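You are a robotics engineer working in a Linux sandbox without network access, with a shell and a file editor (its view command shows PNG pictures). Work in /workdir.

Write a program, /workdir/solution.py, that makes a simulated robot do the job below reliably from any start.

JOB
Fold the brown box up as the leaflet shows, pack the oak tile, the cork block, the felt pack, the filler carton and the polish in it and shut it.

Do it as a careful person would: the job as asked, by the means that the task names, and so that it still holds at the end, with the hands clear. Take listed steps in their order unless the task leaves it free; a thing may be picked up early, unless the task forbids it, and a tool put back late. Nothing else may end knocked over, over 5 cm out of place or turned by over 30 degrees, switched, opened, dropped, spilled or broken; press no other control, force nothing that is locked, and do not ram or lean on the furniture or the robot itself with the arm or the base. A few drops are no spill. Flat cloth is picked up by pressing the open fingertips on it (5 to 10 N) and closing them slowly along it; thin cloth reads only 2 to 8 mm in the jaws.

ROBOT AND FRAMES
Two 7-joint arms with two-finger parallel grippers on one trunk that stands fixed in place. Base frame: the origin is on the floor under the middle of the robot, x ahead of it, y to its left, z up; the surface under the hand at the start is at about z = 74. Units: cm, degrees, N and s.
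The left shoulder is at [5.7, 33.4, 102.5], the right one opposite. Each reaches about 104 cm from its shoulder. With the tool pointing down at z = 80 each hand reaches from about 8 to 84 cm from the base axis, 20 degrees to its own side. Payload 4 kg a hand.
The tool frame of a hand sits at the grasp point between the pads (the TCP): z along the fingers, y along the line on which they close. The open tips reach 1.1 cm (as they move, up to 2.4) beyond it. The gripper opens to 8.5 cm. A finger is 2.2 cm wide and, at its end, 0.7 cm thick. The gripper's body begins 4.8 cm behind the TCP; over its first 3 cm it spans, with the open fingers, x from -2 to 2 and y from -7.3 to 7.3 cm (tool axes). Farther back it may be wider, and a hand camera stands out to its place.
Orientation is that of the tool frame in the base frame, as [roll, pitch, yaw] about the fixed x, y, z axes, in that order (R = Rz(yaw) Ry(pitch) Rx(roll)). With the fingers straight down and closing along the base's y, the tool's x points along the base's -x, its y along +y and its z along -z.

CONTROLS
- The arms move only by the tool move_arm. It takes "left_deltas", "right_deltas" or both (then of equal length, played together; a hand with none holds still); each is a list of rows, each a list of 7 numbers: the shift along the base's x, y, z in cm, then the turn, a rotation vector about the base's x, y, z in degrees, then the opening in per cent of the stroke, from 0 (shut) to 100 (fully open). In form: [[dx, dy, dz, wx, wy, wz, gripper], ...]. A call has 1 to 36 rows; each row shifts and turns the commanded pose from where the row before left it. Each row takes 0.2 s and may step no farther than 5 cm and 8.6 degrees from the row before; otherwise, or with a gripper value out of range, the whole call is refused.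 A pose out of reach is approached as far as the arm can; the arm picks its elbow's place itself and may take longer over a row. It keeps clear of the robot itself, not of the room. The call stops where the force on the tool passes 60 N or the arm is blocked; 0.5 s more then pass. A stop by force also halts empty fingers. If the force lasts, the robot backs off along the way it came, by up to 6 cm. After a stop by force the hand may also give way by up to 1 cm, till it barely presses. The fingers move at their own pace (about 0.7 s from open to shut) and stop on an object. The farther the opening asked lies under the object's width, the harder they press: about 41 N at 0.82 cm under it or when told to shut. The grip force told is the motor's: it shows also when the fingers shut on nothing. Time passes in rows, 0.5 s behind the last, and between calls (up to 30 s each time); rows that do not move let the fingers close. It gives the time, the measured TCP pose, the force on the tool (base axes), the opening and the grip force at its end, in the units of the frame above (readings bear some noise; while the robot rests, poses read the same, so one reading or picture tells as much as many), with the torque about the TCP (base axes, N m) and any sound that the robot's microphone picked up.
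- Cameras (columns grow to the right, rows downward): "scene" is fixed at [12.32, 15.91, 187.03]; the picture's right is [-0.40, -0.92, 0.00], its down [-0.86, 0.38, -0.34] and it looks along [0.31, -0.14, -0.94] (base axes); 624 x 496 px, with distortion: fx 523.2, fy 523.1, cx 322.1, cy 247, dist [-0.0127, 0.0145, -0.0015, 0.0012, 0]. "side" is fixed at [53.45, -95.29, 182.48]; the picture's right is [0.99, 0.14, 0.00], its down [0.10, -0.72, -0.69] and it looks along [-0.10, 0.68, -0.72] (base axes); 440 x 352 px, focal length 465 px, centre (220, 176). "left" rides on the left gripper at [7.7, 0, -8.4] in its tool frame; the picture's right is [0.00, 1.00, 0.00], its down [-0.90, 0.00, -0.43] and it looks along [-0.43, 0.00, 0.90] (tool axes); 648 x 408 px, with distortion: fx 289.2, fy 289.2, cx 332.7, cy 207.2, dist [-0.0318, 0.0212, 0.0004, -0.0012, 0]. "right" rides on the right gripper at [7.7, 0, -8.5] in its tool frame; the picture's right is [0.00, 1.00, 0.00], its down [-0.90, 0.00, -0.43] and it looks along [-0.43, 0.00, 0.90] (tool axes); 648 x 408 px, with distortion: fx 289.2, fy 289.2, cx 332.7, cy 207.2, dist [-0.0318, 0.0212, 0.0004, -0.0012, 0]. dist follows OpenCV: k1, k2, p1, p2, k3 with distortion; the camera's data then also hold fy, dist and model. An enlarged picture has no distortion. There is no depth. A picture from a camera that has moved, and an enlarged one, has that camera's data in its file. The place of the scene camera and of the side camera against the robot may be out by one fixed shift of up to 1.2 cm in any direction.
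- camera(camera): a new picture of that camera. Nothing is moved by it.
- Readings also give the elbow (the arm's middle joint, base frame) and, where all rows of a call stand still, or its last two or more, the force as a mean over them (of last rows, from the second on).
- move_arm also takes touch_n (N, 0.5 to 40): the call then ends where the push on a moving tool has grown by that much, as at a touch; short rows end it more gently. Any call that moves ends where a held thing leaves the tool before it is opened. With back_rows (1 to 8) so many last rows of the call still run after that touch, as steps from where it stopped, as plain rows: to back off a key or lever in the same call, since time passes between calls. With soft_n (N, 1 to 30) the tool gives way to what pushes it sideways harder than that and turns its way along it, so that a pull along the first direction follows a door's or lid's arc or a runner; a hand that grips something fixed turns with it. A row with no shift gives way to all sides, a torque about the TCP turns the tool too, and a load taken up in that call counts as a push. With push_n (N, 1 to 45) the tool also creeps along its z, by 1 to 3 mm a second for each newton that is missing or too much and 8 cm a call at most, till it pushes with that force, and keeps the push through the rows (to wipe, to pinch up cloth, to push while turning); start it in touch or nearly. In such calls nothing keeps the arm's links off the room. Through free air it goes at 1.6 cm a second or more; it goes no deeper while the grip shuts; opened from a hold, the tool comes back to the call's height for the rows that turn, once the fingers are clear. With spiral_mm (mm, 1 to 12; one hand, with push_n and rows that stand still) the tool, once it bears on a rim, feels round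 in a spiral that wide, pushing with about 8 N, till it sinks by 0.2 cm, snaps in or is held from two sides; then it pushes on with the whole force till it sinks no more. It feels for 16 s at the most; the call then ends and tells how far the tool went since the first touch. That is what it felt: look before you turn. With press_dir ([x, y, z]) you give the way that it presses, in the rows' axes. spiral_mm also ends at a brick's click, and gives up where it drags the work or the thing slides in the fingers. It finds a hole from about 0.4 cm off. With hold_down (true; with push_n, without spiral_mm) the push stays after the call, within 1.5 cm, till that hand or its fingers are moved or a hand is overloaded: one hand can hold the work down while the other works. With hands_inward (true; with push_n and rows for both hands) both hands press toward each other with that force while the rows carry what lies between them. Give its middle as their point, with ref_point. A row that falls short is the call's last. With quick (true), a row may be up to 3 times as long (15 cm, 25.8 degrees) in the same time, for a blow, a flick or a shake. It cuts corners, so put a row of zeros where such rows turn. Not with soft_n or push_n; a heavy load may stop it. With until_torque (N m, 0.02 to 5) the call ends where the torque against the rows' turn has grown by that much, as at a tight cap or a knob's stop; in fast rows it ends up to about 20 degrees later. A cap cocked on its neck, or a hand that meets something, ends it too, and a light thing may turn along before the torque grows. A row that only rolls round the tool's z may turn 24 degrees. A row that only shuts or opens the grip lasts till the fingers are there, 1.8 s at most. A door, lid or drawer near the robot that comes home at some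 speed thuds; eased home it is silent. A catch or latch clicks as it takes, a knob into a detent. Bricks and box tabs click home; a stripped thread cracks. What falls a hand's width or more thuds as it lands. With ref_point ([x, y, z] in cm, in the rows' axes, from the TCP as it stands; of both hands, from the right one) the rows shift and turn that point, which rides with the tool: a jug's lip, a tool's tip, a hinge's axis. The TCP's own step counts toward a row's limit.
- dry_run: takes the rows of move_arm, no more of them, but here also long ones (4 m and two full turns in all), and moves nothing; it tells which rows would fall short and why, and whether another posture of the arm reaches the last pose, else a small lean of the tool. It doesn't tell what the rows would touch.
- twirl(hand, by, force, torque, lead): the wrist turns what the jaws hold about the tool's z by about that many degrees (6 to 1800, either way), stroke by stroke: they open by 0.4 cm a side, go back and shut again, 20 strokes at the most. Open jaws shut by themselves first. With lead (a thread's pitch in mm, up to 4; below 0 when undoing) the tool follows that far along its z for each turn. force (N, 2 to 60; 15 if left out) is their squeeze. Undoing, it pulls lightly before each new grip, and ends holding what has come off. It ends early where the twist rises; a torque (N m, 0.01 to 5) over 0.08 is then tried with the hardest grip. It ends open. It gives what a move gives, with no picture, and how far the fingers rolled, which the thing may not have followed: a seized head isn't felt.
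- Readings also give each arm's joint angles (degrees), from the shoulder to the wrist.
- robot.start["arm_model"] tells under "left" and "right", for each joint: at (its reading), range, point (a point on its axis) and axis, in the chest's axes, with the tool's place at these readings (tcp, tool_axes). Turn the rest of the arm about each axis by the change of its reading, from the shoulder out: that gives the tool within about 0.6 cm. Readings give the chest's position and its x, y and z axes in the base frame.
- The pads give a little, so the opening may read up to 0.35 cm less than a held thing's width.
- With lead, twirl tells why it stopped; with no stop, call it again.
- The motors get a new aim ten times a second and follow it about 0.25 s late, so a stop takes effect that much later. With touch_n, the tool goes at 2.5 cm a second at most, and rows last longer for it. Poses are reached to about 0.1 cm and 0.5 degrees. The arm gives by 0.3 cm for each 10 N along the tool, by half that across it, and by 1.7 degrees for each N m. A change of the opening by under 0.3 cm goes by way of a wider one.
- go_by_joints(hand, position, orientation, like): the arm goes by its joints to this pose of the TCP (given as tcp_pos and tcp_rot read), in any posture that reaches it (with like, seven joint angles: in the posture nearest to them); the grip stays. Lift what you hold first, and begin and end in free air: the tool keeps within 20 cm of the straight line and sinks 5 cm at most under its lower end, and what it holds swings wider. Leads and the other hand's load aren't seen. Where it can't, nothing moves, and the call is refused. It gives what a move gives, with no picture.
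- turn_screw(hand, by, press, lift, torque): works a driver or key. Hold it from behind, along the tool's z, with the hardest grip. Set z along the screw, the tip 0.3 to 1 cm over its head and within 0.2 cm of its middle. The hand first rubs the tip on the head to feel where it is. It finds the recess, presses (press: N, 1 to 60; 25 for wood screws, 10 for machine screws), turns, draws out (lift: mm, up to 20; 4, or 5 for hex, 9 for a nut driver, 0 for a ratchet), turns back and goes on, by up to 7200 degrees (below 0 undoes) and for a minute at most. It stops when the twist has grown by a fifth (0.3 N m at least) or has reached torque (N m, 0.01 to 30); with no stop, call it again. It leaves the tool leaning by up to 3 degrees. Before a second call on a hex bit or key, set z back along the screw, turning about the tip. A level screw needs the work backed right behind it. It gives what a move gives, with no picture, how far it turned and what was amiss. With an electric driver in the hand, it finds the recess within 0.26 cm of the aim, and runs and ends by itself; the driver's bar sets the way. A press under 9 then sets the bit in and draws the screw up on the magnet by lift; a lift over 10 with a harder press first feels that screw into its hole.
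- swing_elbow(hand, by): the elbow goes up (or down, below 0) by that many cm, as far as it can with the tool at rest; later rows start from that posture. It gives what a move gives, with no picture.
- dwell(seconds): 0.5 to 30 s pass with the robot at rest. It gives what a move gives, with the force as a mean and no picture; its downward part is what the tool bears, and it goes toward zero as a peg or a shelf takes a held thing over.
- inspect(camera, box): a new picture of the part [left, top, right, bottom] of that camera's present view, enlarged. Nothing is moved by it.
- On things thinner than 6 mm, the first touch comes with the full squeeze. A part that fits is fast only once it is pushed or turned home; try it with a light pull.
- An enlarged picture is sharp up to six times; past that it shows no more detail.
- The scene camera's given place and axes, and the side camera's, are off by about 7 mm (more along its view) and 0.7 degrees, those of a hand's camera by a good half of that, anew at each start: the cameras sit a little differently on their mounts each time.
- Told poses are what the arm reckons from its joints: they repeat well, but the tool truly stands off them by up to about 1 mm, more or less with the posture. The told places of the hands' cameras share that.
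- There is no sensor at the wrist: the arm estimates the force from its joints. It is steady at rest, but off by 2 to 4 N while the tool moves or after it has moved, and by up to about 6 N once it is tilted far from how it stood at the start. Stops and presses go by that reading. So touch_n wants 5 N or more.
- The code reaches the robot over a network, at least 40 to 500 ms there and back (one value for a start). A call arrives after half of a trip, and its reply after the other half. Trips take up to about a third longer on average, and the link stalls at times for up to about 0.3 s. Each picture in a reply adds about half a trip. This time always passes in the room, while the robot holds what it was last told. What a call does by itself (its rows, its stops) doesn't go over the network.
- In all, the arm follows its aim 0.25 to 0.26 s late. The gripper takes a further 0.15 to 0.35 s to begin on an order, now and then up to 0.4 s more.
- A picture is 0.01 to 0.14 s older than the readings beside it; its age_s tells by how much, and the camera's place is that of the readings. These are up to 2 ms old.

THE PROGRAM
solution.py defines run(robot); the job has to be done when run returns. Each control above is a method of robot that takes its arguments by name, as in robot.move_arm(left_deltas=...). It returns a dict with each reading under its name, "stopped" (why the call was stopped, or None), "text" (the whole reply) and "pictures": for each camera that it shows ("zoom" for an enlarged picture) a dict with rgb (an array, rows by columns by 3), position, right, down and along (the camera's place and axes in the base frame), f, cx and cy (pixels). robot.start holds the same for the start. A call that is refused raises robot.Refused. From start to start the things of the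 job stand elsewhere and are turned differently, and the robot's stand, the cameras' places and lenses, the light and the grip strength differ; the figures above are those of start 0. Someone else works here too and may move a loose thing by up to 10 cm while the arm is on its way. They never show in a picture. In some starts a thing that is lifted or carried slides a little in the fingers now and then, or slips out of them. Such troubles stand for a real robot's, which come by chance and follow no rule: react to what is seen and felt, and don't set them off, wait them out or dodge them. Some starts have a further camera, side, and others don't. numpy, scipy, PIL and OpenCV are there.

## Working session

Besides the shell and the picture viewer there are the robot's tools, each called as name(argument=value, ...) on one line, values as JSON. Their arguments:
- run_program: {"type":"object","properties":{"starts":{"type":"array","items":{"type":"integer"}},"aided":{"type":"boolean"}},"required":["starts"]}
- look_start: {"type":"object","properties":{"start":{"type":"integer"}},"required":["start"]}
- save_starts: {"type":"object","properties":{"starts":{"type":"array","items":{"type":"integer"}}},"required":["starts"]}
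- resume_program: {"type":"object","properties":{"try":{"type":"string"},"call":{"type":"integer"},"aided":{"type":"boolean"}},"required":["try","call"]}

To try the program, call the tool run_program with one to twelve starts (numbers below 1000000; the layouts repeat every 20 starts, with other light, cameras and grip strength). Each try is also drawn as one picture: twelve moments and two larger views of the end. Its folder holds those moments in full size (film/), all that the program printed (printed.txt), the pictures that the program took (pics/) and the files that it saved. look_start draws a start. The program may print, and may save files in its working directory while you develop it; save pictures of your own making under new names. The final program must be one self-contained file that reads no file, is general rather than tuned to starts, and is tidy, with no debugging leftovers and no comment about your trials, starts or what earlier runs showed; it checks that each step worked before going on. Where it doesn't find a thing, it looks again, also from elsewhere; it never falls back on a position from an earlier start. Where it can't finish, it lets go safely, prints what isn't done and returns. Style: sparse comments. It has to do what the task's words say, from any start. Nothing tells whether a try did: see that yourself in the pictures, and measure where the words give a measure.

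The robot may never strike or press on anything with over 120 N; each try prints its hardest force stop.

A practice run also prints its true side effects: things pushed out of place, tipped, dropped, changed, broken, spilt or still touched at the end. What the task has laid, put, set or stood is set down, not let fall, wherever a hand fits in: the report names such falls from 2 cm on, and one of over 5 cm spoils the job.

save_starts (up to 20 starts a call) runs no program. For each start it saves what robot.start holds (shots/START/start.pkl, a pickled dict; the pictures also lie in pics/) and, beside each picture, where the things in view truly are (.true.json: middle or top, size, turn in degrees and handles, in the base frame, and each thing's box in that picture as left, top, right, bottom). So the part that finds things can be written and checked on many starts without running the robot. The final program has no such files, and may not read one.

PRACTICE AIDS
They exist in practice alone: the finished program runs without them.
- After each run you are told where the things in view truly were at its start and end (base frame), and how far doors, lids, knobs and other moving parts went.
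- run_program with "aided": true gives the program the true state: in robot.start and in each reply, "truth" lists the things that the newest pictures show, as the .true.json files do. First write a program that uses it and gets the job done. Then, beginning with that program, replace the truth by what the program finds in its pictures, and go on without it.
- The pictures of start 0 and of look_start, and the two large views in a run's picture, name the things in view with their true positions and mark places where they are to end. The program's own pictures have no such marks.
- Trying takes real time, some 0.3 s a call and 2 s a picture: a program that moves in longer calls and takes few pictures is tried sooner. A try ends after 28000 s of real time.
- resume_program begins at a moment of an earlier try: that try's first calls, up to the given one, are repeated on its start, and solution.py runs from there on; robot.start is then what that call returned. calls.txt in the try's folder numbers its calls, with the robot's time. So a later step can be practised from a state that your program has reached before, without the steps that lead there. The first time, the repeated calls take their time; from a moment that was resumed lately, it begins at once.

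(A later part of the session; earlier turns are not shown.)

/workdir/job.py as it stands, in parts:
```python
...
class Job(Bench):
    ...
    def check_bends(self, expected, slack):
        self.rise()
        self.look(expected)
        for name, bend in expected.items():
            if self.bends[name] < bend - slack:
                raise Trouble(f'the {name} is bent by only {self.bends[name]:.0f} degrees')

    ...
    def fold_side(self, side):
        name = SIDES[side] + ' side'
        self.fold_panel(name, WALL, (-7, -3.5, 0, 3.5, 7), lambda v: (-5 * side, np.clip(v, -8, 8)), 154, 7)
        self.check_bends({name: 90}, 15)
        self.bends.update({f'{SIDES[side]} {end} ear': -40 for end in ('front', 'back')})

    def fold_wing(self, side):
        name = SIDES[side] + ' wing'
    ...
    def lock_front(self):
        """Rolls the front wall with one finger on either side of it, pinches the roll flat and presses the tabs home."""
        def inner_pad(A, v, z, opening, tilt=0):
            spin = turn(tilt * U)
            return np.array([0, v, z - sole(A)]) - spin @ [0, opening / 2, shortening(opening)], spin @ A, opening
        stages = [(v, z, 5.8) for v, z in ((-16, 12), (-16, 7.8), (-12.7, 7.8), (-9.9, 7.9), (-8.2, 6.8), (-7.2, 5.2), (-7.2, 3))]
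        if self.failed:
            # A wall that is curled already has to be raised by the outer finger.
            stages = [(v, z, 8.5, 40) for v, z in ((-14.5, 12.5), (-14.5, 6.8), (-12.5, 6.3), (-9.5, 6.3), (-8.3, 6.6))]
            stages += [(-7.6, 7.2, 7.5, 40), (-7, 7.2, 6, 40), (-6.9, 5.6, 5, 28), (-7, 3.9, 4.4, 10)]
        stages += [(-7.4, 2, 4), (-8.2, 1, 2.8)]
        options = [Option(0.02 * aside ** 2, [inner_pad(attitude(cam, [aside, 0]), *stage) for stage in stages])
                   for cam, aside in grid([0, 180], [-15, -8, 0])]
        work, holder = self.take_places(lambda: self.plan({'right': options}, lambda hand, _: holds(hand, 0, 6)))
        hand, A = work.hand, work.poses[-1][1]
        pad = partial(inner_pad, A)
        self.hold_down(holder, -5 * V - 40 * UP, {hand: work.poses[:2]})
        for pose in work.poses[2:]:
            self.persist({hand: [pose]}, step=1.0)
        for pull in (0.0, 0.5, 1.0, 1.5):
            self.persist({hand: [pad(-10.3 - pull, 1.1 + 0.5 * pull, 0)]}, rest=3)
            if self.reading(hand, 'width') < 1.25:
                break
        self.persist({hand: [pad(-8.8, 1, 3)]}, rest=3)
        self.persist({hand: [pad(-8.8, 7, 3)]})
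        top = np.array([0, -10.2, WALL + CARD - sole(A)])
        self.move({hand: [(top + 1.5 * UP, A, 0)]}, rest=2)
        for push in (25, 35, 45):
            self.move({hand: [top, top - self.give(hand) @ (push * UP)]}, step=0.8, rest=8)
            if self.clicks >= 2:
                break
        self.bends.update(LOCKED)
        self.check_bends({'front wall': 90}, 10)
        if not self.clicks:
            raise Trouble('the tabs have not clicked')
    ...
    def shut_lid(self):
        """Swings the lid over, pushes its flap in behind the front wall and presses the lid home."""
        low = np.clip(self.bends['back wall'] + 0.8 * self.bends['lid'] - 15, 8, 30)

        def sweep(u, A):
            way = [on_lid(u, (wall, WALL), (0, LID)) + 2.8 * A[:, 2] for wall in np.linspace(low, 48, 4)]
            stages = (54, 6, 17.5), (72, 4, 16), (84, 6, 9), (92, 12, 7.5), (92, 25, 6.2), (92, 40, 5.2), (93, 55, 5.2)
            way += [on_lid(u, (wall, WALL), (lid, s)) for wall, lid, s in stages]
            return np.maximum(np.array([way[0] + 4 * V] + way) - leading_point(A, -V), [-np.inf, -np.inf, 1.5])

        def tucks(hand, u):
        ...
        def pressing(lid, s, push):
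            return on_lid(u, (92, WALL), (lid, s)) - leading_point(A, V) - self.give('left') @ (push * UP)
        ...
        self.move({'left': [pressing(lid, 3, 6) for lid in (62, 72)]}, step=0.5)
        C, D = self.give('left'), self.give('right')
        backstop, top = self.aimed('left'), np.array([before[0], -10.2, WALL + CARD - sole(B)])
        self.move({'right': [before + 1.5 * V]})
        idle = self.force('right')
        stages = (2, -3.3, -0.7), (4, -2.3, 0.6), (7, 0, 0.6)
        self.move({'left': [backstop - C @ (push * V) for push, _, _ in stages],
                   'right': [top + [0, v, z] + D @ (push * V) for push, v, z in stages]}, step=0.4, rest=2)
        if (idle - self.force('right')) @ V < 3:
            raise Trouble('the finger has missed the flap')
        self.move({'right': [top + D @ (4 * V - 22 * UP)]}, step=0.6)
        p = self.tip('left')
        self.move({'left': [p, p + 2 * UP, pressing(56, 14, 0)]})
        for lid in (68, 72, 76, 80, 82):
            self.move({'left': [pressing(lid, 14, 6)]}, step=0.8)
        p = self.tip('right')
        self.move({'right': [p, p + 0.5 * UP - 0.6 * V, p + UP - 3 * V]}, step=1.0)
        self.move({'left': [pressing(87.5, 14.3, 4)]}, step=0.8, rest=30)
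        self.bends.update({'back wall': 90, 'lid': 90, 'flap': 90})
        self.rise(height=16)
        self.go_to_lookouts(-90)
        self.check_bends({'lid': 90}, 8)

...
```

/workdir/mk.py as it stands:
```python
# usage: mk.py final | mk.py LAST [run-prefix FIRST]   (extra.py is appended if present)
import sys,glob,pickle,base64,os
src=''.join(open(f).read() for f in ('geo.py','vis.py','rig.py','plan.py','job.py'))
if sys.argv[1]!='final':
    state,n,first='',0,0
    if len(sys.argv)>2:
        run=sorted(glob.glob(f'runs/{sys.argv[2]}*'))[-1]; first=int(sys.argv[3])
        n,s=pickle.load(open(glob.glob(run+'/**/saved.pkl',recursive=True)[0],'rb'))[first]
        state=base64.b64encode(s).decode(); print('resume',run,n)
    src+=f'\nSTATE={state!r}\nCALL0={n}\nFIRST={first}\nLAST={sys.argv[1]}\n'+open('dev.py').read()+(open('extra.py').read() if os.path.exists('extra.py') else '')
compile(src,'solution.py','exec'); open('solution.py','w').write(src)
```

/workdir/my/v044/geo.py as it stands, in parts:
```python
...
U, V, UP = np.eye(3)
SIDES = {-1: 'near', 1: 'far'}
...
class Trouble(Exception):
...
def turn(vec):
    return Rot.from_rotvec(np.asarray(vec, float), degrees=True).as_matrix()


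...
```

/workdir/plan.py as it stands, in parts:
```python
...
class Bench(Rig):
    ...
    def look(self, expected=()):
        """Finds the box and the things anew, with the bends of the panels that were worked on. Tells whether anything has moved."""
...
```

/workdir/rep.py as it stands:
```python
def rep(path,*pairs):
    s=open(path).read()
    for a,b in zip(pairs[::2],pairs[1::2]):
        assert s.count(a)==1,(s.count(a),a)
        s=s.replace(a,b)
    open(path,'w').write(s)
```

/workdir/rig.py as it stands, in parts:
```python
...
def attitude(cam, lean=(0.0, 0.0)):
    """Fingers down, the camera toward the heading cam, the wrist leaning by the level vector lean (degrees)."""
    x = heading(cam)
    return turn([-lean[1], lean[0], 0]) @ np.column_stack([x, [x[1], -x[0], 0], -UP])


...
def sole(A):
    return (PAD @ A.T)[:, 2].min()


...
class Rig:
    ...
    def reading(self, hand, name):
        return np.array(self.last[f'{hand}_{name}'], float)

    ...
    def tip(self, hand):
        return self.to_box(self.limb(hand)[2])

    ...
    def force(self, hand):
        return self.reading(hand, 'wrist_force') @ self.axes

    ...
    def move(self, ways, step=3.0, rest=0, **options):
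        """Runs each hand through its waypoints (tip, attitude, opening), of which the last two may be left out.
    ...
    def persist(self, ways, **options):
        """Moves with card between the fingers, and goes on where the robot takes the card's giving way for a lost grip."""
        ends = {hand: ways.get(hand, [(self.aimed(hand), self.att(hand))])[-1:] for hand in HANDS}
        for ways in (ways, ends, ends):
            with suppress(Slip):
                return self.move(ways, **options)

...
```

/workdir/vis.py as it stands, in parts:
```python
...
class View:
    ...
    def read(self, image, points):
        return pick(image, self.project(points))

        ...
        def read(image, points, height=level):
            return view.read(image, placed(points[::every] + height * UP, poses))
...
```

View /workdir/my/m.png

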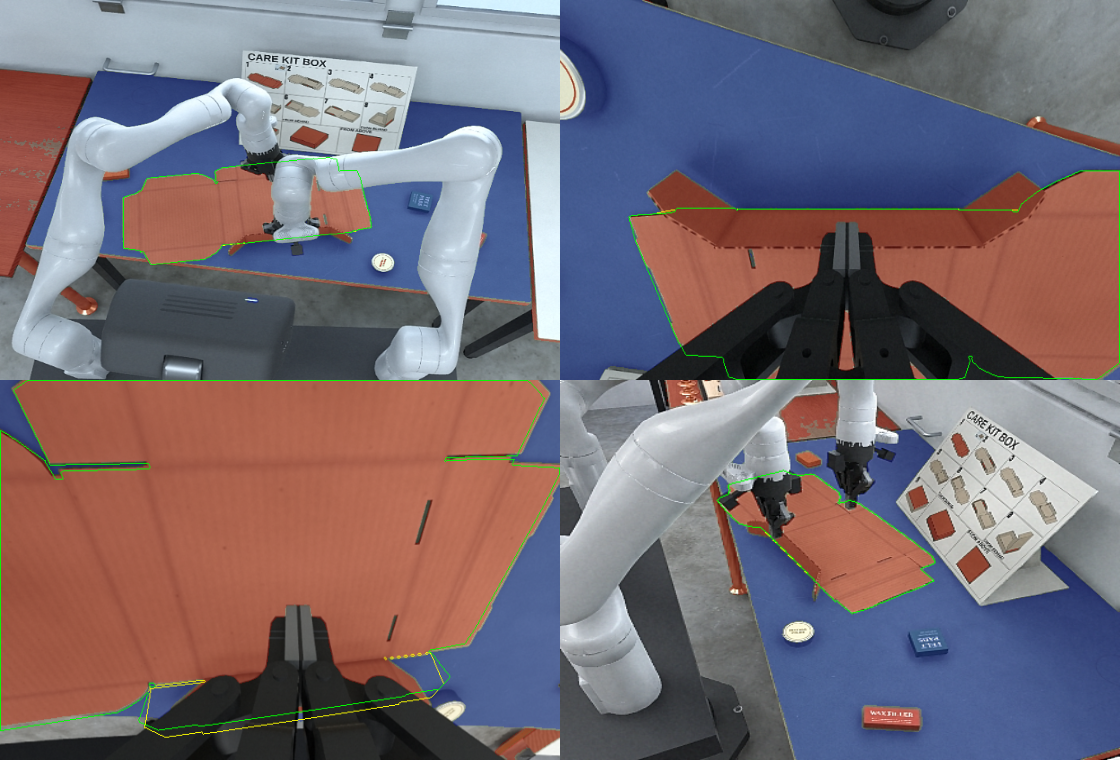

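```bash
cd /workdir && mkdir -p my/v046 && cp geo.py vis.py rig.py plan.py job.py my/v046/ && cat > my/e51.py <<'E'
from rep import rep
rep('job.py','''        self.check_bends({name: 90}, 15)
        self.bends.update({f'{SIDES[side]} {end} ear': -40 for end in ('front', 'back')})
''','''        self.bends.update({f'{SIDES[side]} {end} ear': -40 for end in ('front', 'back')})
        self.check_bends({name: 90}, 15)
''','''            self.persist({hand: [pad(-10.3 - pull, 1.1 + 0.5 * pull, 0)]}, rest=3)
''','''            # A slight lift keeps the tabs from jamming on the floor.
            self.persist({hand: [pad(-10.3 - pull, self.tip(hand)[2] + sole(A) + 0.15 + 0.2 * pull, 0)]}, rest=3)
''','''        low = np.clip(self.bends['back wall'] + 0.8''','''        if self.failed:
            self.look({'lid': 60, 'back wall': 87, 'flap': 60})
        low = np.clip(self.bends['back wall'] + 0.8''','''        if (idle - self.force('right')) @ V < 3:
''','''        if (idle - self.force('right')) @ V < 3 and self.bends['lid'] < 75:
''','''        self.move({'right': [top + D @ (4 * V - 22 * UP)]}, step=0.6)
''','''        guide = top + D @ (4 * V - 20 * UP)
        self.move({'right': [guide]}, step=0.6)
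''','''        for lid in (68, 72, 76, 80, 82):
            self.move({'left': [pressing(lid, 14, 6)]}, step=0.8)
''','''        for lid, lean in ((68, 0), (72, 5), (75, 10), (78, 12), (81, 12)):
            self.move({'left': [pressing(lid, 14, 5)], 'right': [(guide, turn(lean * U) @ B)]}, step=0.8)
''')
E
PYTHONPATH=. python3 my/e51.py && python3 - <<'E'
exec(open('geo.py').read()+open('rig.py').read())
print((turn(12*U)@attitude(270))[:,2], attitude(270,[0,-12])[:,2])
E
python3 mk.py 8 046_start12 8
```

```text
[ 0.          0.20791169 -0.9781476 ] [ 0.          0.20791169 -0.9781476 ]
resume runs/046_start12 125
```

resume_program(try="046_start12", call=125, aided=true)

```text
start 12: the program ran to its end; ended at 319 s after 59 calls; force stops 0; side effects: none; picture: runs/047_start12/film.png
truly, at the start (base frame, cm): brown box middle [58.3, -2.5, 74.1], turned 11.0 degrees; oak tile middle [51.6, 47.2, 74.9], turned -148.0 degrees; brown box inside top [58.2, -2.4, 74.3], turned 11.0 degrees; cork block middle [73.5, 51.9, 74.9], turned -67.0 degrees; felt pack middle [65.2, -31.8, 74.9], turned 161.0 degrees; filler carton middle [54.5, -37.1, 74.8], turned -63.0 degrees; polish middle [44.8, -30.9, 74.9], turned -5.0 degrees; brown box lid middle [53.5, 22.7, 74.1], turned to 0.0 degrees (shut 90.0, open 0.0); brown box lid flap middle [51.3, 34.7, 74.1], turned to 0.0 degrees (shut 90.0, open 0.0); brown box right lid wing middle [64.9, 25.2, 74.1], turned to 0.0 degrees (shut 90.0, open 0.0); brown box left lid wing middle [42.0, 20.9, 74.1], turned to 0.0 degrees (shut 90.0, open 0.0); brown box back wall middle [55.8, 10.4, 74.1], turned to -0.0 degrees (shut 90.0, open 0.0); brown box right back ear middle [68.2, 12.6, 74.1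], turned to 0.0 degrees (shut 90.0, open 0.0); brown box left front ear middle [48.3, -17.9, 74.1], turned to -0.0 degrees (shut 90.0, open 0.0); brown box left back ear middle [43.5, 8.0, 74.1], turned to 0.0 degrees (shut 90.0, open 0.0); brown box left side middle [45.9, -4.9, 74.1], turned to 0.0 degrees (shut 90.0, open 0.0)
truly, at the end (base frame, cm): brown box middle [58.1, -3.2, 74.1], turned 10.0 degrees; oak tile middle [51.6, 47.2, 74.9], turned -148.0 degrees; brown box inside top [58.1, -3.0, 74.3], turned 10.0 degrees; cork block middle [73.5, 51.9, 74.9], turned -67.0 degrees; felt pack middle [65.2, -31.8, 74.9], turned 161.0 degrees; filler carton middle [54.5, -37.1, 74.8], turned -63.0 degrees; polish middle [44.8, -30.9, 74.9], turned -5.0 degrees; brown box wall top middle [59.8, -13.4, 79.0], turned to 94.8 degrees (shut 90.0, open 0.0); brown box front wall middle [59.9, -13.7, 76.6], turned to 89.5 degrees (shut 90.0, open 0.0); brown box inner wall middle [59.8, -13.0, 76.6], turned to 84.4 degrees (shut 90.0, open 0.0); brown box left front ear middle [52.7, -14.6, 76.5], turned to 89.6 degrees (shut 90.0, open 0.0); brown box right back ear middle [63.7, 8.0, 76.6], turned to 93.6 degrees (shut 90.0, open 0.0); brown box left back ear middle [49.2, 5.7, 76.5], turned to 91.6 degrees (shut 90.0, open 0.0); brown box back wall middle [55.9, 9.8, 74.2], turned to 0.2 degrees (shut 90.0, open 0.0); brown box right side middle [68.1, -1.5, 76.6], turned to 90.7 degrees (shut 90.0, open 0.0); brown box left side middle [48.2, -4.9, 76.6], turned to 91.2 degrees (shut 90.0, open 0.0)
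truly, parts that move: brown box lid turns from 90 (shut) to 0 (open) degrees: 0 at the start, 0 to 0 on the way, 0 at the end; brown box lid flap turns from 90 (shut) to 0 (open) degrees: 0 at the start, 0 to 0 on the way, 0 at the end; brown box right lid wing turns from 90 (shut) to 0 (open) degrees: 0 at the start, 0 to 0 on the way, 0 at the end; brown box left lid wing turns from 90 (shut) to 0 (open) degrees: 0 at the start, 0 to 0 on the way, 0 at the end; brown box back wall turns from 90 (shut) to 0 (open) degrees: -0 at the start, -0 to 0.6 on the way, 0.2 at the end; brown box right back ear turns from 90 (shut) to 0 (open) degrees: 0 at the start, -71.7 to 163.9 on the way, 93.6 at the end; brown box left front ear turns from 90 (shut) to 0 (open) degrees: -0 at the start, -74.5 to 165.4 on the way, 89.6 at the end; brown box left back ear turns from 90 (shut) to 0 (open) degrees: 0 at the start, -74.5 to 162.4 on the way, 91.6 at the end
Could not lock the front wall: it has slipped from the fingers
DONE #184 t318 cpu8
```

```bash
cd /workdir && sed -n '9,36p' runs/047_start12/log.txt | cut -c1-130
```

```text
 #135 t260 persist r:[0,-12.8,7.5] F[0,-2,0] w5.75/0 wt=53 fw=76 
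 #136 t261 persist r:[0,-11.2,6.3] F[1,-2,3] w5.75/0 iw=7 wt=67 fw=83 
 #137 t262 persist r:[0,-10.1,4.8] F[1,-1,4] w5.81/0 iw=9 wt=81 fw=90 
 #138 t263 persist r:[0,-9.9,2.9] F[-0,1,8] w5.91/3 iw=22 wt=98 
 #139 t264 persist r:[0.1,-9.1,2.2] F[-0,1,8] w4.24/2 iw=41 
 #140 t266 persist r:[0.1,-9.3,1.6] F[-1,3,13] w3.51/15 iw=58 Ffe=91 Nfe=92 
 #141 t267 persist r:[0.1,-9.9,2.2] F[1,2,10] w1.97/33 iw=63 wt=96 fw=89 Nfe=90 
 #142 t268 persist r:[-0,-10,2.2] F[3,7,-1] w1.92/33 iw=66 wt=94 
 #143 t270 persist r:[-0.1,-10.4,2.2] F[2,8,-5] w1.89/32 box[-0.2,-0.5,0.1,0] iw=69 wt=92 
 #144 t271 persist r:[-0.2,-10.6,2.3] F[2,13,-4] w1.67/33 iw=82 wt=83 
 #145 t272 persist r:[-0.1,-10.2,0.9] F[-2,2,1] w3.08/1 iw=70 wt=87 
 #146 t273 persist r:[-0,-10.4,6.9] F[-0,-1,1] w3.05/0 iw=41 wt=55 fw=52 
 #147 t275 lock_front r:[0,-10.4,6.9] F[-1,-3,5] w0.81/32 iw=38 
 #148 t278 lock_front r:[0,-11,4.9] F[1,-8,22] w0.73/33 iw=40 wt=85 fw=34 Ffe=94 Nfe=94 
STOP #149 stopped in row 5 (right hand): the held thing left the tool; the commanded pose is now the measured one
 #149 t279 lock_front r:[0.2,-10.4,5.4] F[-2,0,3] iw=50 wt=73 fw=41 Ffe=97 Nfe=97 
TROUBLE #149 it has slipped from the fingers
 #150 t280 let_go r:[0.1,-10.5,8.2] F[0,-2,0] iw=41 wt=55 fw=46 Ffe=92 Nfe=94 
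 #151 t282 rise r:[-0,-10.5,8.9] F[-1,-1,0] 
 #152 t283 let_go l:[-0,6,3.2] F[-0,3,0] 
 #153 t284 rise l:[-0,5.9,8.9] F[-0,0,-1] 
 look #157 err[0.1,-0.1,-0.5] iw=0/41
 plan r c1 [0,-16.9,8.7]A(0;-0,-40) sw32 + l c8 [0,6,9]A(90;8,8) sw32 gap6.5
 #158 t288 travel l:[-0,5.9,8.9] F[-0,2,-1] r:[-0.1,-17,8.6] F[-1,-1,1] w8.48/0 box[-0.1,0.1,0.5,0] 
 elbow right 55->32.0 q[-33,69,-59,72,15,64,0]
 look #163 err[0.1,0.1,-0.4] iw=0/41 oak[-0,-0.5,0] no-cor
 #164 t294 hold_down l:[-0,6,1.2] F[1,2,-0] r:[-0,-16.9,3] F[-0,-3,-1] w8.48/0 box[-0.1,-0.1,0.4,0] 
 #165 t296 hold_down l:[-0,5.9,0.4] F[-1,7,42] 
```

```bash
cd /workdir && for s in $(ls runs | grep "^04[145]_\|^039"); do echo -n "$s "; sed -n '/== 7/,/== 8/p' runs/$s/log.txt | grep "raise_front\|rise" | sed -n '2,3p' | cut -c1-130 | sed 's/ raise_front//; s/#[0-9]* t[0-9]* / /;s/[NF][fs]e*=[0-9]* //g;s/rise r:[^ ]* F[^ ]*//' | tr '\n' ' '; echo; done; grep -n "stages\|def pushing" -A1 my/v044/job.py | head -24; grep -n "touch = " my/v044/job.py
```

```text
039_start24 
039_start25 
039_start28 
039_start30 
039_start33 
039_start34 
039_start35 
039_start36 
041_start24   r:[-0.1,-6.4,3.7] F[1,3,6] iw=20 wt=98 fw=91     iw=8 wt=56 fw=51  
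041_start25   r:[0.1,-6.3,3.6] F[-0,1,6] iw=21 wt=99 fw=90     iw=8 wt=56 fw=51  
041_start30   r:[0.1,-6.3,3.7] F[2,1,6] iw=17 wt=98 fw=91     iw=5 wt=56 fw=51  
041_start33   r:[0.1,-6.4,3.7] F[1,-0,7] iw=20 wt=98 fw=91     iw=8 wt=55 fw=51  
041_start34   r:[-0,-6.4,3.6] F[-0,2,8] wt=98 iw=22 fw=91     wt=56 iw=9 fw=51  
041_start35   r:[-0,-6.5,3.7] F[1,0,5] iw=54 wt=70 fw=91     iw=29 wt=38 fw=51  
044_start0   r:[0.1,-6.5,3.8] F[-1,0,6] iw=20 wt=98 fw=91     iw=7 wt=55 fw=51  
044_start1   r:[0,-6.4,3.6] F[1,-1,8] iw=22 wt=98 fw=91     iw=9 wt=55 fw=51  
044_start2   r:[0,-6.5,3.6] F[1,1,6] iw=23 wt=98 fw=91     iw=10 wt=55 fw=50  
044_start3   r:[0.1,-6.5,3.6] F[1,0,6] iw=22 wt=98 fw=91     iw=9 wt=55 fw=50  
044_start5   r:[0.1,-6.5,3.7] F[3,2,8] iw=22 wt=98 fw=91     iw=9 wt=55 fw=51  
044_start7   r:[0,-6.5,3.6] F[2,0,5] iw=67 wt=61 fw=91     iw=36 wt=32 fw=50  
044_start8   r:[0,-6.5,3.6] F[-0,0,9] iw=21 wt=98 fw=91     iw=8 wt=56 fw=51  
044_start9   r:[-0,-6.5,3.6] F[0,0,6] fw=91 wt=98 iw=22     fw=50 wt=55 iw=9  
045_start35   r:[0.2,-6.7,4.9] F[-2,-3,19]     iw=7 wt=43 fw=52  
045_start7   r:[0,-6.6,4.7] F[-1,0,26]     iw=1 wt=51 fw=48  
166:        def pushing(wall, curl, reach=4.2):
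167-            top = hinge + CARD / 2 * UP + WALL * (sin(wall) * UP - cos(wall) * V)
--
173:        stages = (8, 22), (20, 36), (35, 40), (52, 42), (68, 46), (78, 58), (83, 75), (86, 93, 5.6), (88, 107, 3.6), (88, 125, 3.6)
174:        self.move({hand: [low + V] + [pushing(*stage) for stage in stages]}, step=0.9, rest=15)
175-        self.rise([hand], 12)
--
183:        stages = [(v, z, 5.8) for v, z in ((-16, 12), (-16, 7.8), (-12.7, 7.8), (-9.9, 7.9), (-8.2, 6.8), (-7.2, 5.2), (-7.2, 3))]
184-        if self.failed:
--
186:            stages = [(v, z, 8.5, 40) for v, z in ((-14.5, 12.5), (-14.5, 6.8), (-12.5, 6.3), (-9.5, 6.3), (-8.3, 6.6))]
187:            stages += [(-7.6, 7.2, 7.5, 40), (-7, 7.2, 6, 40), (-6.9, 5.6, 5, 28), (-7, 3.9, 4.4, 10)]
188:        stages += [(-7.4, 2, 4), (-8.2, 1, 2.8)]
189:        options = [Option(0.02 * aside ** 2, [inner_pad(attitude(cam, [aside, 0]), *stage) for stage in stages])
190-                   for cam, aside in grid([0, 180], [-15, -8, 0])]
--
349:            stages = (54, 6, 17.5), (72, 4, 16), (84, 6, 9), (92, 12, 7.5), (92, 25, 6.2), (92, 40, 5.2), (93, 55, 5.2)
350:            way += [on_lid(u, (wall, WALL), (lid, s)) for wall, lid, s in stages]
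351-            return np.maximum(np.array([way[0] + 4 * V] + way) - leading_point(A, -V), [-np.inf, -np.inf, 1.5])
--
374:        stages = (2, -3.3, -0.7), (4, -2.3, 0.6), (7, 0, 0.6)
375:        self.move({'left': [backstop - C @ (push * V) for push, _, _ in stages],
376:                   'right': [top + [0, v, z] + D @ (push * V) for push, v, z in stages]}, step=0.4, rest=2)
377-        if (idle - self.force('right')) @ V < 3:
169:            touch = top + (5.3 * ray - 1.2 * UP if wall + curl < 90 else reach * ray) - CARD / 2 * np.cross(ray, U)
```

```bash
cd /workdir && for s in $(ls runs | grep "^04[1456]_"); do sed -n '/== 8/,/== 9/p' runs/$s/log.txt | grep persist | grep -o "w[0-2]\.[0-9]*/[0-9][0-9]" | cut -c2-5 | tr '\n' ' '; echo -n "| "; done; cat > my/e52.py <<'E'
from rep import rep
rep('job.py','''        for pull in (0.0, 0.5, 1.0, 1.5):
            # A slight lift keeps the tabs from jamming on the floor.
            self.persist({hand: [pad(-10.3 - pull, self.tip(hand)[2] + sole(A) + 0.15 + 0.2 * pull, 0)]}, rest=3)
            if self.reading(hand, 'width') < 1.25:
                break
        self.persist({hand: [pad(-8.8, 1, 3)]}, rest=3)
        self.persist({hand: [pad(-8.8, 7, 3)]})
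''','''
        def pinch(pull):
            """Tells whether the roll is flat. A slight lift keeps the tabs from jamming on the floor."""
            self.persist({hand: [pad(-10.3 - pull, self.tip(hand)[2] + sole(A) + 0.15 + 0.2 * pull, 0)]}, rest=3)
            return self.reading(hand, 'width') < 1.3
        for _ in range(3):
            flat = any(map(pinch, (0.0, 0.5, 1.0, 1.5)))
            self.persist({hand: [pad(-8.8, 1, 3)]}, rest=3)
            if flat:
                break
        self.persist({hand: [pad(-8.8, 7, 3)]})
        if not flat:
            raise Trouble('the roll does not go flat')
''')
E
PYTHONPATH=. python3 my/e52.py; python3 mk.py 8 046_start12 8
```

```text
| | | | | | 0.92 | 2.31 1.65 0.92 | 1.84 0.94 | 2.04 0.92 | 1.61 0.91 | 0.94 0.94 0.94 0.94 0.94 0.94 | 0.92 | 2.05 0.92 | 1.35 0.92 | 2.12 0.94 | 0.93 | 2.08 2.05 2.00 2.00 0.92 | 1.25 0.94 | 2.20 2.20 2.00 1.48 0.92 | 2.02 0.94 | 1.16 | 2.48 2.16 0.92 | 0.92 | resume runs/046_start12 125
```

resume_program(try="046_start12", call=125, aided=true)

```text
start 12: the program ran to its end; ended at 284 s after 30 calls; force stops 0; side effects: none; picture: runs/048_start12/film.png
truly, at the start (base frame, cm): brown box middle [58.3, -2.5, 74.1], turned 11.0 degrees; oak tile middle [51.6, 47.2, 74.9], turned -148.0 degrees; brown box inside top [58.2, -2.4, 74.3], turned 11.0 degrees; cork block middle [73.5, 51.9, 74.9], turned -67.0 degrees; felt pack middle [65.2, -31.8, 74.9], turned 161.0 degrees; filler carton middle [54.5, -37.1, 74.8], turned -63.0 degrees; polish middle [44.8, -30.9, 74.9], turned -5.0 degrees; brown box lid middle [53.5, 22.7, 74.1], turned to 0.0 degrees (shut 90.0, open 0.0); brown box lid flap middle [51.3, 34.7, 74.1], turned to 0.0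 degrees (shut 90.0, open 0.0); brown box right lid wing middle [64.9, 25.2, 74.1], turned to 0.0 degrees (shut 90.0, open 0.0); brown box left lid wing middle [42.0, 20.9, 74.1], turned to 0.0 degrees (shut 90.0, open 0.0); brown box back wall middle [55.8, 10.4, 74.1], turned to -0.0 degrees (shut 90.0, open 0.0); brown box right back ear middle [68.2, 12.6, 74.1], turned to 0.0 degrees (shut 90.0, open 0.0); brown box left front ear middle [48.3, -17.9, 74.1], turned to -0.0 degrees (shut 90.0, open 0.0); brown box left back ear middle [43.5, 8.0, 74.1], turned to 0.0 degrees (shut 90.0, open 0.0); brown box left side middle [45.9, -4.9, 74.1], turned to 0.0 degrees (shut 90.0, open 0.0)
truly, at the end (base frame, cm): brown box middle [58.1, -3.2, 74.1], turned 10.0 degrees; oak tile middle [51.6, 47.2, 74.9], turned -148.0 degrees; brown box inside top [58.0, -3.0, 74.3], turned 10.0 degrees; cork block middle [73.5, 51.9, 74.9], turned -67.0 degrees; felt pack middle [65.2, -31.8, 74.9], turned 161.0 degrees; filler carton middle [54.5, -37.1, 74.8], turned -63.0 degrees; polish middle [44.8, -30.9, 74.9], turned -5.0 degrees; brown box wall top middle [59.8, -13.4, 79.0], turned to 93.4 degrees (shut 90.0, open 0.0); brown box inner wall middle [59.7, -13.0, 76.6], turned to 85.8 degrees (shut 90.0, open 0.0); brown box front wall middle [59.8, -13.7, 76.6], turned to 89.4 degrees (shut 90.0, open 0.0); brown box right front ear middle [66.9, -12.2, 76.6], turned to 89.6 degrees (shut 90.0, open 0.0); brown box left front ear middle [52.7, -14.6, 76.6], turned to 89.6 degrees (shut 90.0, open 0.0); brown box right back ear middle [63.7, 8.0, 76.6], turned to 93.6 degrees (shut 90.0, open 0.0); brown box left back ear middle [49.1, 5.7, 76.6], turned to 91.7 degrees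 (shut 90.0, open 0.0); brown box back wall middle [55.9, 9.8, 74.2], turned to 0.3 degrees (shut 90.0, open 0.0); brown box right side middle [68.1, -1.5, 76.6], turned to 90.3 degrees (shut 90.0, open 0.0)
truly, parts that move: brown box lid turns from 90 (shut) to 0 (open) degrees: 0 at the start, 0 to 0 on the way, 0 at the end; brown box lid flap turns from 90 (shut) to 0 (open) degrees: 0 at the start, 0 to 0 on the way, 0 at the end; brown box right lid wing turns from 90 (shut) to 0 (open) degrees: 0 at the start, 0 to 0 on the way, 0 at the end; brown box left lid wing turns from 90 (shut) to 0 (open) degrees: 0 at the start, 0 to 0 on the way, 0 at the end; brown box back wall turns from 90 (shut) to 0 (open) degrees: -0 at the start, -0 to 0.5 on the way, 0.3 at the end; brown box right back ear turns from 90 (shut) to 0 (open) degrees: 0 at the start, 0 to 93.7 on the way, 93.6 at the end; brown box left front ear turns from 90 (shut) to 0 (open) degrees: -0 at the start, -0 to 93.6 on the way, 89.6 at the end; brown box left back ear turns from 90 (shut) to 0 (open) degrees: 0 at the start, 0 to 91.7 on the way, 91.7 at the end
DONE #155 t284 cpu5
```

```bash
cd /workdir && sed -n '13,36p' runs/048_start12/log.txt | cut -c1-130; python3 mk.py 19 046_start14 19
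```

```text
 #139 t264 persist r:[0,-9.1,2.2] F[-0,1,8] w4.29/2 iw=41 
 #140 t265 persist r:[0,-9.3,1.6] F[-3,1,12] w3.40/15 iw=58 Ffe=91 Nfe=92 
 #141 t266 persist r:[0.1,-9.9,2.1] F[0,3,9] w2.05/32 iw=61 Nfe=90 
 #142 t268 persist r:[-0,-9.9,2.2] F[2,8,1] w1.97/30 iw=64 wt=95 fw=89 
 #143 t269 persist r:[-0.1,-10.3,2.2] F[1,11,-4] w1.97/30 box[-0.2,-0.4,0.1,0] 
 #144 t271 persist r:[-0.2,-10.5,2.2] F[2,14,-3] w1.92/28 box[-0.2,-0.6,0.1,0] iw=69 wt=92 
 #145 t272 persist r:[-0.1,-10.1,0.9] F[-1,2,1] w3.05/1 iw=60 wt=95 
 #146 t274 persist r:[-0.1,-10.9,1] F[-2,-8,3] w0.92/32 iw=110 wt=70 
 #147 t276 persist r:[0.1,-10.3,0.9] F[-1,-1,1] w3.00/0 iw=101 wt=78 
 #148 t277 persist r:[0,-10.3,6.9] F[-0,-1,0] w3.00/0 
 #149 t278 lock_front r:[0,-10.2,6.7] F[-0,-0,2] 
SOUND #150 click, click
 #150 t282 lock_front r:[-0,-9.8,4.6] F[2,4,18] iw=86 wt=93 
 #151 t284 rise l:[0.2,5.4,9] F[2,2,2] r:[0,-9.9,8.9] F[-0,1,0] 
 look #155 err[0,0.2,-0.5] fw=86/89 Nbe=96/92 oak[-0,-0.5,-0.3]
DONE #155 t284 cpu5
resume runs/046_start14 346
```

resume_program(try="046_start14", call=346, aided=true)

```text
start 14: the program ran to its end; ended at 716 s after 31 calls; force stops 0; side effects: none; picture: runs/049_start14/film.png
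truly, at the start (base frame, cm): brown box middle [48.5, -9.9, 74.1], turned 16.0 degrees; oak tile middle [58.6, 31.9, 74.9], turned -96.0 degrees; brown box inside top [48.5, -9.7, 74.3], turned 16.0 degrees; cork block middle [68.1, 46.8, 74.9], turned -129.0 degrees; felt pack middle [37.5, -38.5, 74.9], turned 123.0 degrees; filler carton middle [51.2, -45.3, 74.8], turned 49.0 degrees; polish middle [31.9, -28.2, 74.9], turned -105.0 degrees; brown box inner wall middle [53.8, -27.8, 74.1], turned to 0.0 degrees (shut 90.0, open 0.0); brown box wall top middle [53.0, -25.2, 74.1], turned to -0.0 degrees (shut 90.0, open 0.0); brown box front wall middle [52.2, -22.5, 74.1], turned to -0.0 degrees (shut 90.0, open 0.0); brown box left front ear middle [40.2, -26.2, 74.1], turned to -0.0 degrees (shut 90.0, open 0.0); brown box right front ear middle [64.3, -19.1, 74.1], turned to -0.0 degrees (shut 90.0, open 0.0); brown box back wall middle [44.8, 2.7, 74.1], turned to -0.0 degrees (shut 90.0, open 0.0); brown box lid middle [41.3, 14.8, 74.1], turned to 0.0 degrees (shut 90.0, open 0.0); brown box right lid wing middle [52.4, 18.4, 74.1], turned to 0.0 degrees (shut 90.0, open 0.0); brown box right back ear middle [56.9, 6.2, 74.1], turned to 0.0 degrees (shut 90.0, open 0.0)
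truly, at the end (base frame, cm): brown box wall top middle [51.2, -20.5, 79.0], turned to 93.2 degrees (shut 90.0, open 0.0); brown box lid flap middle [51.0, -19.7, 76.8], turned to 86.5 degrees (shut 90.0, open 0.0); brown box inner wall middle [51.1, -20.1, 76.6], turned to 86.0 degrees (shut 90.0, open 0.0); brown box front wall middle [51.3, -20.8, 76.6], turned to 89.4 degrees (shut 90.0, open 0.0); brown box lid middle [48.1, -9.9, 78.9], turned to 93.2 degrees (shut 90.0, open 0.0); brown box back wall middle [45.3, -0.2, 76.6], turned to 87.5 degrees (shut 90.0, open 0.0); brown box left lid wing middle [39.0, -12.8, 77.0], turned to 93.4 degrees (shut 90.0, open 0.0); brown box right lid wing middle [57.4, -7.5, 77.0], turned to 95.3 degrees (shut 90.0, open 0.0); brown box left side middle [38.6, -13.4, 76.6], turned to 90.4 degrees (shut 90.0, open 0.0); brown box right side middle [58.1, -7.7, 76.6], turned to 90.3 degrees (shut 90.0, open 0.0); leaflet middle [80.1, -8.6, 87.3], turned -100.0 degrees
truly, parts that move: brown box inner wall turns from 90 (shut) to 0 (open) degrees: 0 at the start, -0.8 to 109.9 on the way, 86 at the end; brown box wall top turns from 90 (shut) to 0 (open) degrees: -0 at the start, -0 to 98.3 on the way, 93.2 at the end; brown box front wall turns from 90 (shut) to 0 (open) degrees: -0 at the start, -0 to 90.8 on the way, 89.4 at the end; brown box left front ear turns from 90 (shut) to 0 (open) degrees: -0 at the start, -73.8 to 164.9 on the way, 89.6 at the end; brown box right front ear turns from 90 (shut) to 0 (open) degrees: -0 at the start, -75.9 to 163.2 on the way, 89.6 at the end; brown box back wall turns from 90 (shut) to 0 (open) degrees: -0 at the start, -0.2 to 90.6 on the way, 87.5 at the end; brown box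 lid turns from 90 (shut) to 0 (open) degrees: 0 at the start, -1.6 to 93.2 on the way, 93.2 at the end; brown box right lid wing turns from 90 (shut) to 0 (open) degrees: 0 at the start, 0 to 161.8 on the way, 95.3 at the end
DONE #377 t714 cpu3
```

```bash
cd /workdir; sed -n '8,36p' runs/049_start14/log.txt | cut -c1-150
```

```text
 #356 t674 shut_lid l:[-0.1,7,7.3] F[1,-0,5] lid=60 bw=91 Nbe=94 Fbe=92 
 #357 t677 shut_lid r:[0.1,-17.5,4.4] F[1,-0,-1] 
 #358 t678 shut_lid l:[-0.1,6.8,6.4] F[2,-2,5] lid=78 
 #359 t680 shut_lid r:[0.1,-16.1,4.4] F[-2,1,-1] 
 #360 t684 shut_lid l:[-0.1,6.8,6.9] F[-1,10,12] r:[-0,-10.3,5.8] F[-1,-12,-0] box[0.1,-0.2,-0.2,0] lid=68 flap=103 
 #361 t686 shut_lid r:[-0,-10.4,5.1] F[0,-11,21] lid=71 flap=102 
 #362 t688 shut_lid l:[-0.1,-2.3,13.3] F[1,-0,-1] lid=75 flap=98 
 #363 t690 shut_lid l:[-0.2,-3.3,10.4] F[-1,-0,3] r:[-0,-10.2,5.1] F[-1,-7,20] 
 #364 t691 shut_lid l:[-0.2,-3.6,9.4] F[-0,-0,-0] r:[-0,-10.3,5.1] F[-1,-5,21] lid=79 flap=100 
 #365 t692 shut_lid l:[-0.2,-3.8,8.7] F[1,1,2] r:[-0,-10.2,5.1] F[-2,-5,20] lid=82 
 #366 t693 shut_lid l:[-0.3,-4,8] F[2,1,4] r:[-0,-10.2,5.2] F[-1,-6,20] lid=84 flap=103 
 #367 t694 shut_lid l:[-0.3,-4.1,7.5] F[-0,1,5] r:[-0,-10.3,5.2] F[-2,-6,20] lid=86 flap=106 
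 #368 t696 shut_lid r:[-0,-13.3,6.1] F[-1,1,1] box[0.1,0,-0.2,0] lid=88 flap=90 
 #369 t704 shut_lid l:[-0.2,-4.6,5.7] F[-1,-0,-0] lid=93 flap=86 
 #370 t705 rise l:[-0.4,-4.5,16.1] F[-1,-3,0] r:[-0,-13.4,16] F[-0,-1,-1] 
 plan l c6 [0,22,18]A(90;-0,-0) sw12 + r c1 [0,-10,18]A(-90;-0,-0) sw32 gap20.4
 #371 t708 travel l:[-0.1,22,18.1] F[-1,-0,-2] r:[-0,-10.1,18] F[-2,-0,-0] bw=88 Nbe=90 
 elbow left -15->12.0 q[57,24,36,100,-16,61,-122]
 elbow right 15->32.0 q[-2,30,-26,90,14,64,-102]
 look #377 err[-0,-0,0.2] lid=90/93 flap=90/86 Nbe=96/90 Fbe=88/92
DONE #377 t714 cpu3
```

```bash
cd /workdir && sed -n '/== 17/,/== 18/p' runs/046_start16/log.txt | cut -c1-150; grep -h "slid" runs/04[146]_*/log.txt | awk '{print $2,$4,$6}' | tr '\n' ';' | cut -c1-2500
```

```text
== 17 pack the polish #343 t564
 plan r c5 [4,-41.3,6.1]A(-24;-8,4) sw32 + l c0 [0,22,18]A(-90;-0,-0) sw32 gap9.9
 plan r c5 [4,-41.3,6.1]A(-24;-8,4) sw32 + l c0 [0,22,18]A(-90;-0,-0) sw32 gap9.9
 #344 t570 travel l:[0,22,18] F[0,-1,-0] r:[3.9,-41.2,6.1] F[0,-1,-1] w7.49/0 
 look #348 err[0,-0.1,0.2] lid=2/-2 Fbe=96/91 no-cor
 #349 t574 pick_up r:[4.1,-41.2,2.6] F[0,-1,0] w7.49/0 
 #350 t576 pick_up r:[4.1,-41.2,0.1] F[0,-1,-0] w7.49/0 
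 #351 t578 pick_up r:[4.1,-41.2,0.1] F[1,-1,-0] w5.36/29 
 #352 t579 rise r:[4,-41.3,9.1] F[0,-1,-2] w5.36/28 
STOP #353 stopped in row 14 (right hand): the held thing left the tool; the commanded pose is now the measured one
 #353 t583 travel l:[0,22.1,18] F[2,0,-1] r:[4.7,-24.7,8.3] F[-0,-0,-0] w4.64/0 
TROUBLE #353 it has slipped from the fingers
 #354 t584 let_go r:[4.6,-24.8,11.3] F[-0,-1,-2] w4.64/0 
 #355 t585 let_go l:[0,21.9,21] F[0,1,0] 
 look #359 err[-0,-0.1,0.1] lid=2/-2 Fbe=96/91 no-cor
 plan l c8 [6,22,18]A(-90;-0,-0) sw32 + r c1 [0,-10,18]A(90;-0,-0) sw32 gap12.5
 #360 t590 travel l:[5.9,21.9,18] F[1,-0,-0] r:[-0,-10.1,18] F[-0,-2,0] 
 elbow right 47->32.0 q[-10,46,-67,86,43,77,26]
 look #365 err[-0,-0.1,0.1] lid=2/-2 Fbe=97/91
 plan r c5 [5.6,-29.8,6.1]A(88;0,9) sw32 + l c8 [6,22,18]A(-90;-0,-0) sw32 gap10.1
 plan r c5 [5.6,-29.8,6.1]A(88;0,9) sw32 + l c8 [6,22,18]A(-90;-0,-0) sw32 gap10.1
 #366 t600 travel l:[5.9,22,18] F[1,-1,0] r:[5.7,-29.7,6.1] F[0,-1,-1] w7.49/0 
 MOVED #370 err[-0,-0.1,0.1] lid=2/-2 Fbe=97/91 cor[-6.3,-6.9,82.8]
 plan r c5 [5.6,-29.6,6.1]A(91;-0,9) sw32 + l c8 [6,22,18]A(-90;-0,-0) sw32 gap10.1
 #371 t603 rise r:[5.8,-29.7,9] F[-0,-1,-1] w7.49/0 
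 #372 t605 travel l:[5.9,22,18] F[1,-1,-0] r:[5.6,-29.5,6.1] F[-1,-1,-0] w7.49/0 
 look #376 err[-0,-0.1,0.1] bw=27/31 lid=2/-2 Fbe=97/91 cor[-6.3,-6.9,84.1]
 #377 t608 pick_up r:[5.6,-29.6,2.6] F[-1,-1,0] w7.49/0 
 #378 t610 pick_up r:[5.6,-29.6,0.1] F[-1,-1,-0] w7.49/0 
 #379 t612 pick_up r:[5.6,-29.6,0.1] F[-1,-1,-0] w5.33/28 
 #380 t615 rise r:[5.7,-29.6,8.9] F[-1,-2,-1] w5.33/28 
 #381 t619 travel l:[6,22,18] F[1,0,0] r:[5.5,-3.3,7.4] F[-1,-0,-0] w5.33/29 
 MOVED #385 err[0,-0.1,0.3] bw=27/31 lid=3/-2 Fbe=97/91 cor[-0.2,0.7,-8.2] fil[-1.4,0.7,-6.1]
 slid [0.1,0,0] true [-0.1,0,-0] tilt 0
 #386 t622 put_in r:[5.4,-3.2,3.4] F[0,-1,1] w5.33/28 
 #387 t625 put_in r:[5.5,-3.2,0.4] F[-2,-1,6] w5.33/28 
 #388 t626 put_in r:[5.6,-3.3,0.4] F[-0,0,0] w6.01/0 
 #389 t627 put_in r:[6,-3.3,3.3] F[0,-0,-1] w6.01/0 
 #390 t629 rise r:[6,-3.3,11.9] F[1,-2,1] w6.01/0 
 look #394 err[0.1,-0.1,0.3] bw=27/31 lid=3/-2 Fbe=97/91 fil[-0,0.4,-4.4]
== 18 check the packing #394 t629
[-0.1,0,0] [0.3,0,-0.1] 0;[0,0.1,-0] [0,0.2,0.1] 0;[0.2,0,0] [-0,-0,-0] 0;[0,0,0] [-0.2,-0.1,-0] 0;[-0.1,-0,-0] [-0.1,-0,0] 0;[0.3,0,0] [0.2,0.1,-0] 0;[0,0.1,0] [0,0.3,0.2] 0;[-0.1,-0,-0] [-0.1,0,-0.1] 0;[0,0,0] [0.1,-0,-0] 0;[-0.3,-0,-0] [-0.1,-0,0.1] 0;[0.2,-0,-0] [0.2,-0,0] 0;[-0,-0.1,-0] [-0,-0.1,-0] 0;[0.3,0,0] [-0.1,0,-0.1] 0;[0.2,0,0] [-0.1,0.1,-0.1] 0;[-0.1,-0,-0] [-0.4,0,-0.1] 0;[-0,0,0] [0.1,-0,0] 0;[0,0.1,0] [-0,-0.2,-0] 0;[-0,-0,-0] [-0.2,0,0] 0;[0.1,0,0] [-0,-0.1,-0] 0;[-0.2,-0,-0] [-0.2,-0,0.1] 0;[-0,0,0] [0.1,0,-0] 0;[0,0.1,0] [-0.1,0.1,-0] 0;[0.4,0,0] [-0,0,0.1] 0;[0.2,0,0] [-0.2,-0.1,-0.1] 0;[-0.4,0,0] [-0.1,-0,-0.1] 0;[0.1,-0,-0] [0.4,0.1,-0] 0;[-0,-0.1,0] [0.1,0.2,-0.1] 0;[-0,0,0] [-0.1,0,-0] 0;[-0.2,-0,-0] [-0.2,-0,0.1] 0;[-0,-0,-0] [0.2,-0,0] 0;[0,-0,-0] [0.3,-0,0] 0;[0,0.1,0] [-0,-0.2,0.1] 0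;[0.5,0,0] [-0.1,0,0] 0;[0.2,0,0] [-0.1,-0,-0.1] 0;[0,0,0] [-0.2,-0,-0.1] 0;[0,0,0] [-0.1,0.1,0] 0;[0,0.2,0] [0,0.1,-0.1] 0;[0.1,0,0] [-0.3,-0,-0.1] 0;[0.1,0,0] [-0.3,0,-0.1] 0;[0,0,0] [-0.2,-0.1,-0] 0;[0.1,-0,-0] [0,0,0] 0;[-0,-0,-0] [-0,-0.1,0.1] 0;[-0.1,0,0] [0.2,0.1,-0.1] 0;[0.2,0,0] [0.1,0,0] 0;[0.3,-0,-0] [0.1,-0,-0.1] 0;[0.1,-0,-0] [0.1,-0.1,0] 0;[-0,-0.1,-0] [-0.1,-0.1,-0.1] 0;[0.3,0,0] [0.1,0,-0] 0;[0.1,0,0] [0.2,-0.1,0] 0;[0.1,0,0] [0.1,-0,0] 0;[-0,0,0] [0.2,0,-0] 0;[-0,-0.1,0] [0,0.1,-0] 0;[0.2,0,0] [0,0,-0] 0;[0.2,0,0] [0,0,-0.1] 0;[-0.2,-0,-0] [-0.1,-0,-0] 0;[0,-0,-0] [-0,0,-0] 0;[0,0,-0] [-0.1,-0.1,-0] 0;[-0,-0,-0] [-0.2,-0,-0] 1;[0.1,0,0] [0.1,-0,0] 0;[-0.3,-0,-0] [-0.2,-0,-0] 0;[-0.9,0,0] [0.4,-0,-0.6] 3;[0,0.3,0] [0,-0.2,-0] 0;[0,0,0] [-0.2,0.1,0] 0;t551 r:[25.4,-20,1.7] ;[0,0,0] [0,0,0.1] 0;[-0.2,-0,-0] [-0.1,0,0.1] 3;[0,-0,-0] [0.2,-0,-0] 0;[0,0.1,-0] [-0,-0.1,0.1] 1;[-0,-0,-0] [-0,-0,0] 0;[-0,-0,-0] [-0.1,0,-0] 0;[-0.2,-0,-0] [-0.2,-0.1,0] 0;t70 l:[-7.4,5.6,0.6] box[-1.8,0,0.6,0];[-0.7,0,0] [0.2,0.1,-0.5] 2;[0,0.6,0] [-0,-0.1,-0.5] 1;[0.5,0,0] [0,-0,-0] 1;[0.2,0,0] [-0,-0.1,0] 0;[0.1,0,0] [-0.1,0,-0] 0;[-0.1,0,0] [0.1,-0,-0] 1;[0,0,-0] [-0.1,0,-0] 1;[0.1,0,0] [0.1,0,-0] 0;[-0.1,-0,-0] [-0,-0,0] 0;[-0.2,-0,-0] [-0.2,0,0.1] 0;[0,-0,-0] [0,-0.1,0.1] 0;[-0,-0,-0] [-0.1,-0.2,-0] 0;[-0.1,0,0] [0.2,-0,-0] 0;[0,0,0] [-0.3,0,0] 0;[0.1,0,0] [-0.1,-0.1,0] 0;[-0.1,0,0] [-0,0,-0] 1;[0,0.1,0] [0,-0,0] 0;[-0,-0,-0] [0,0,0] 0;[0,0,0] [0.1,-0,0] 0;[-0.2,-0,-0] [-0.1,-0,-0] 0;
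```

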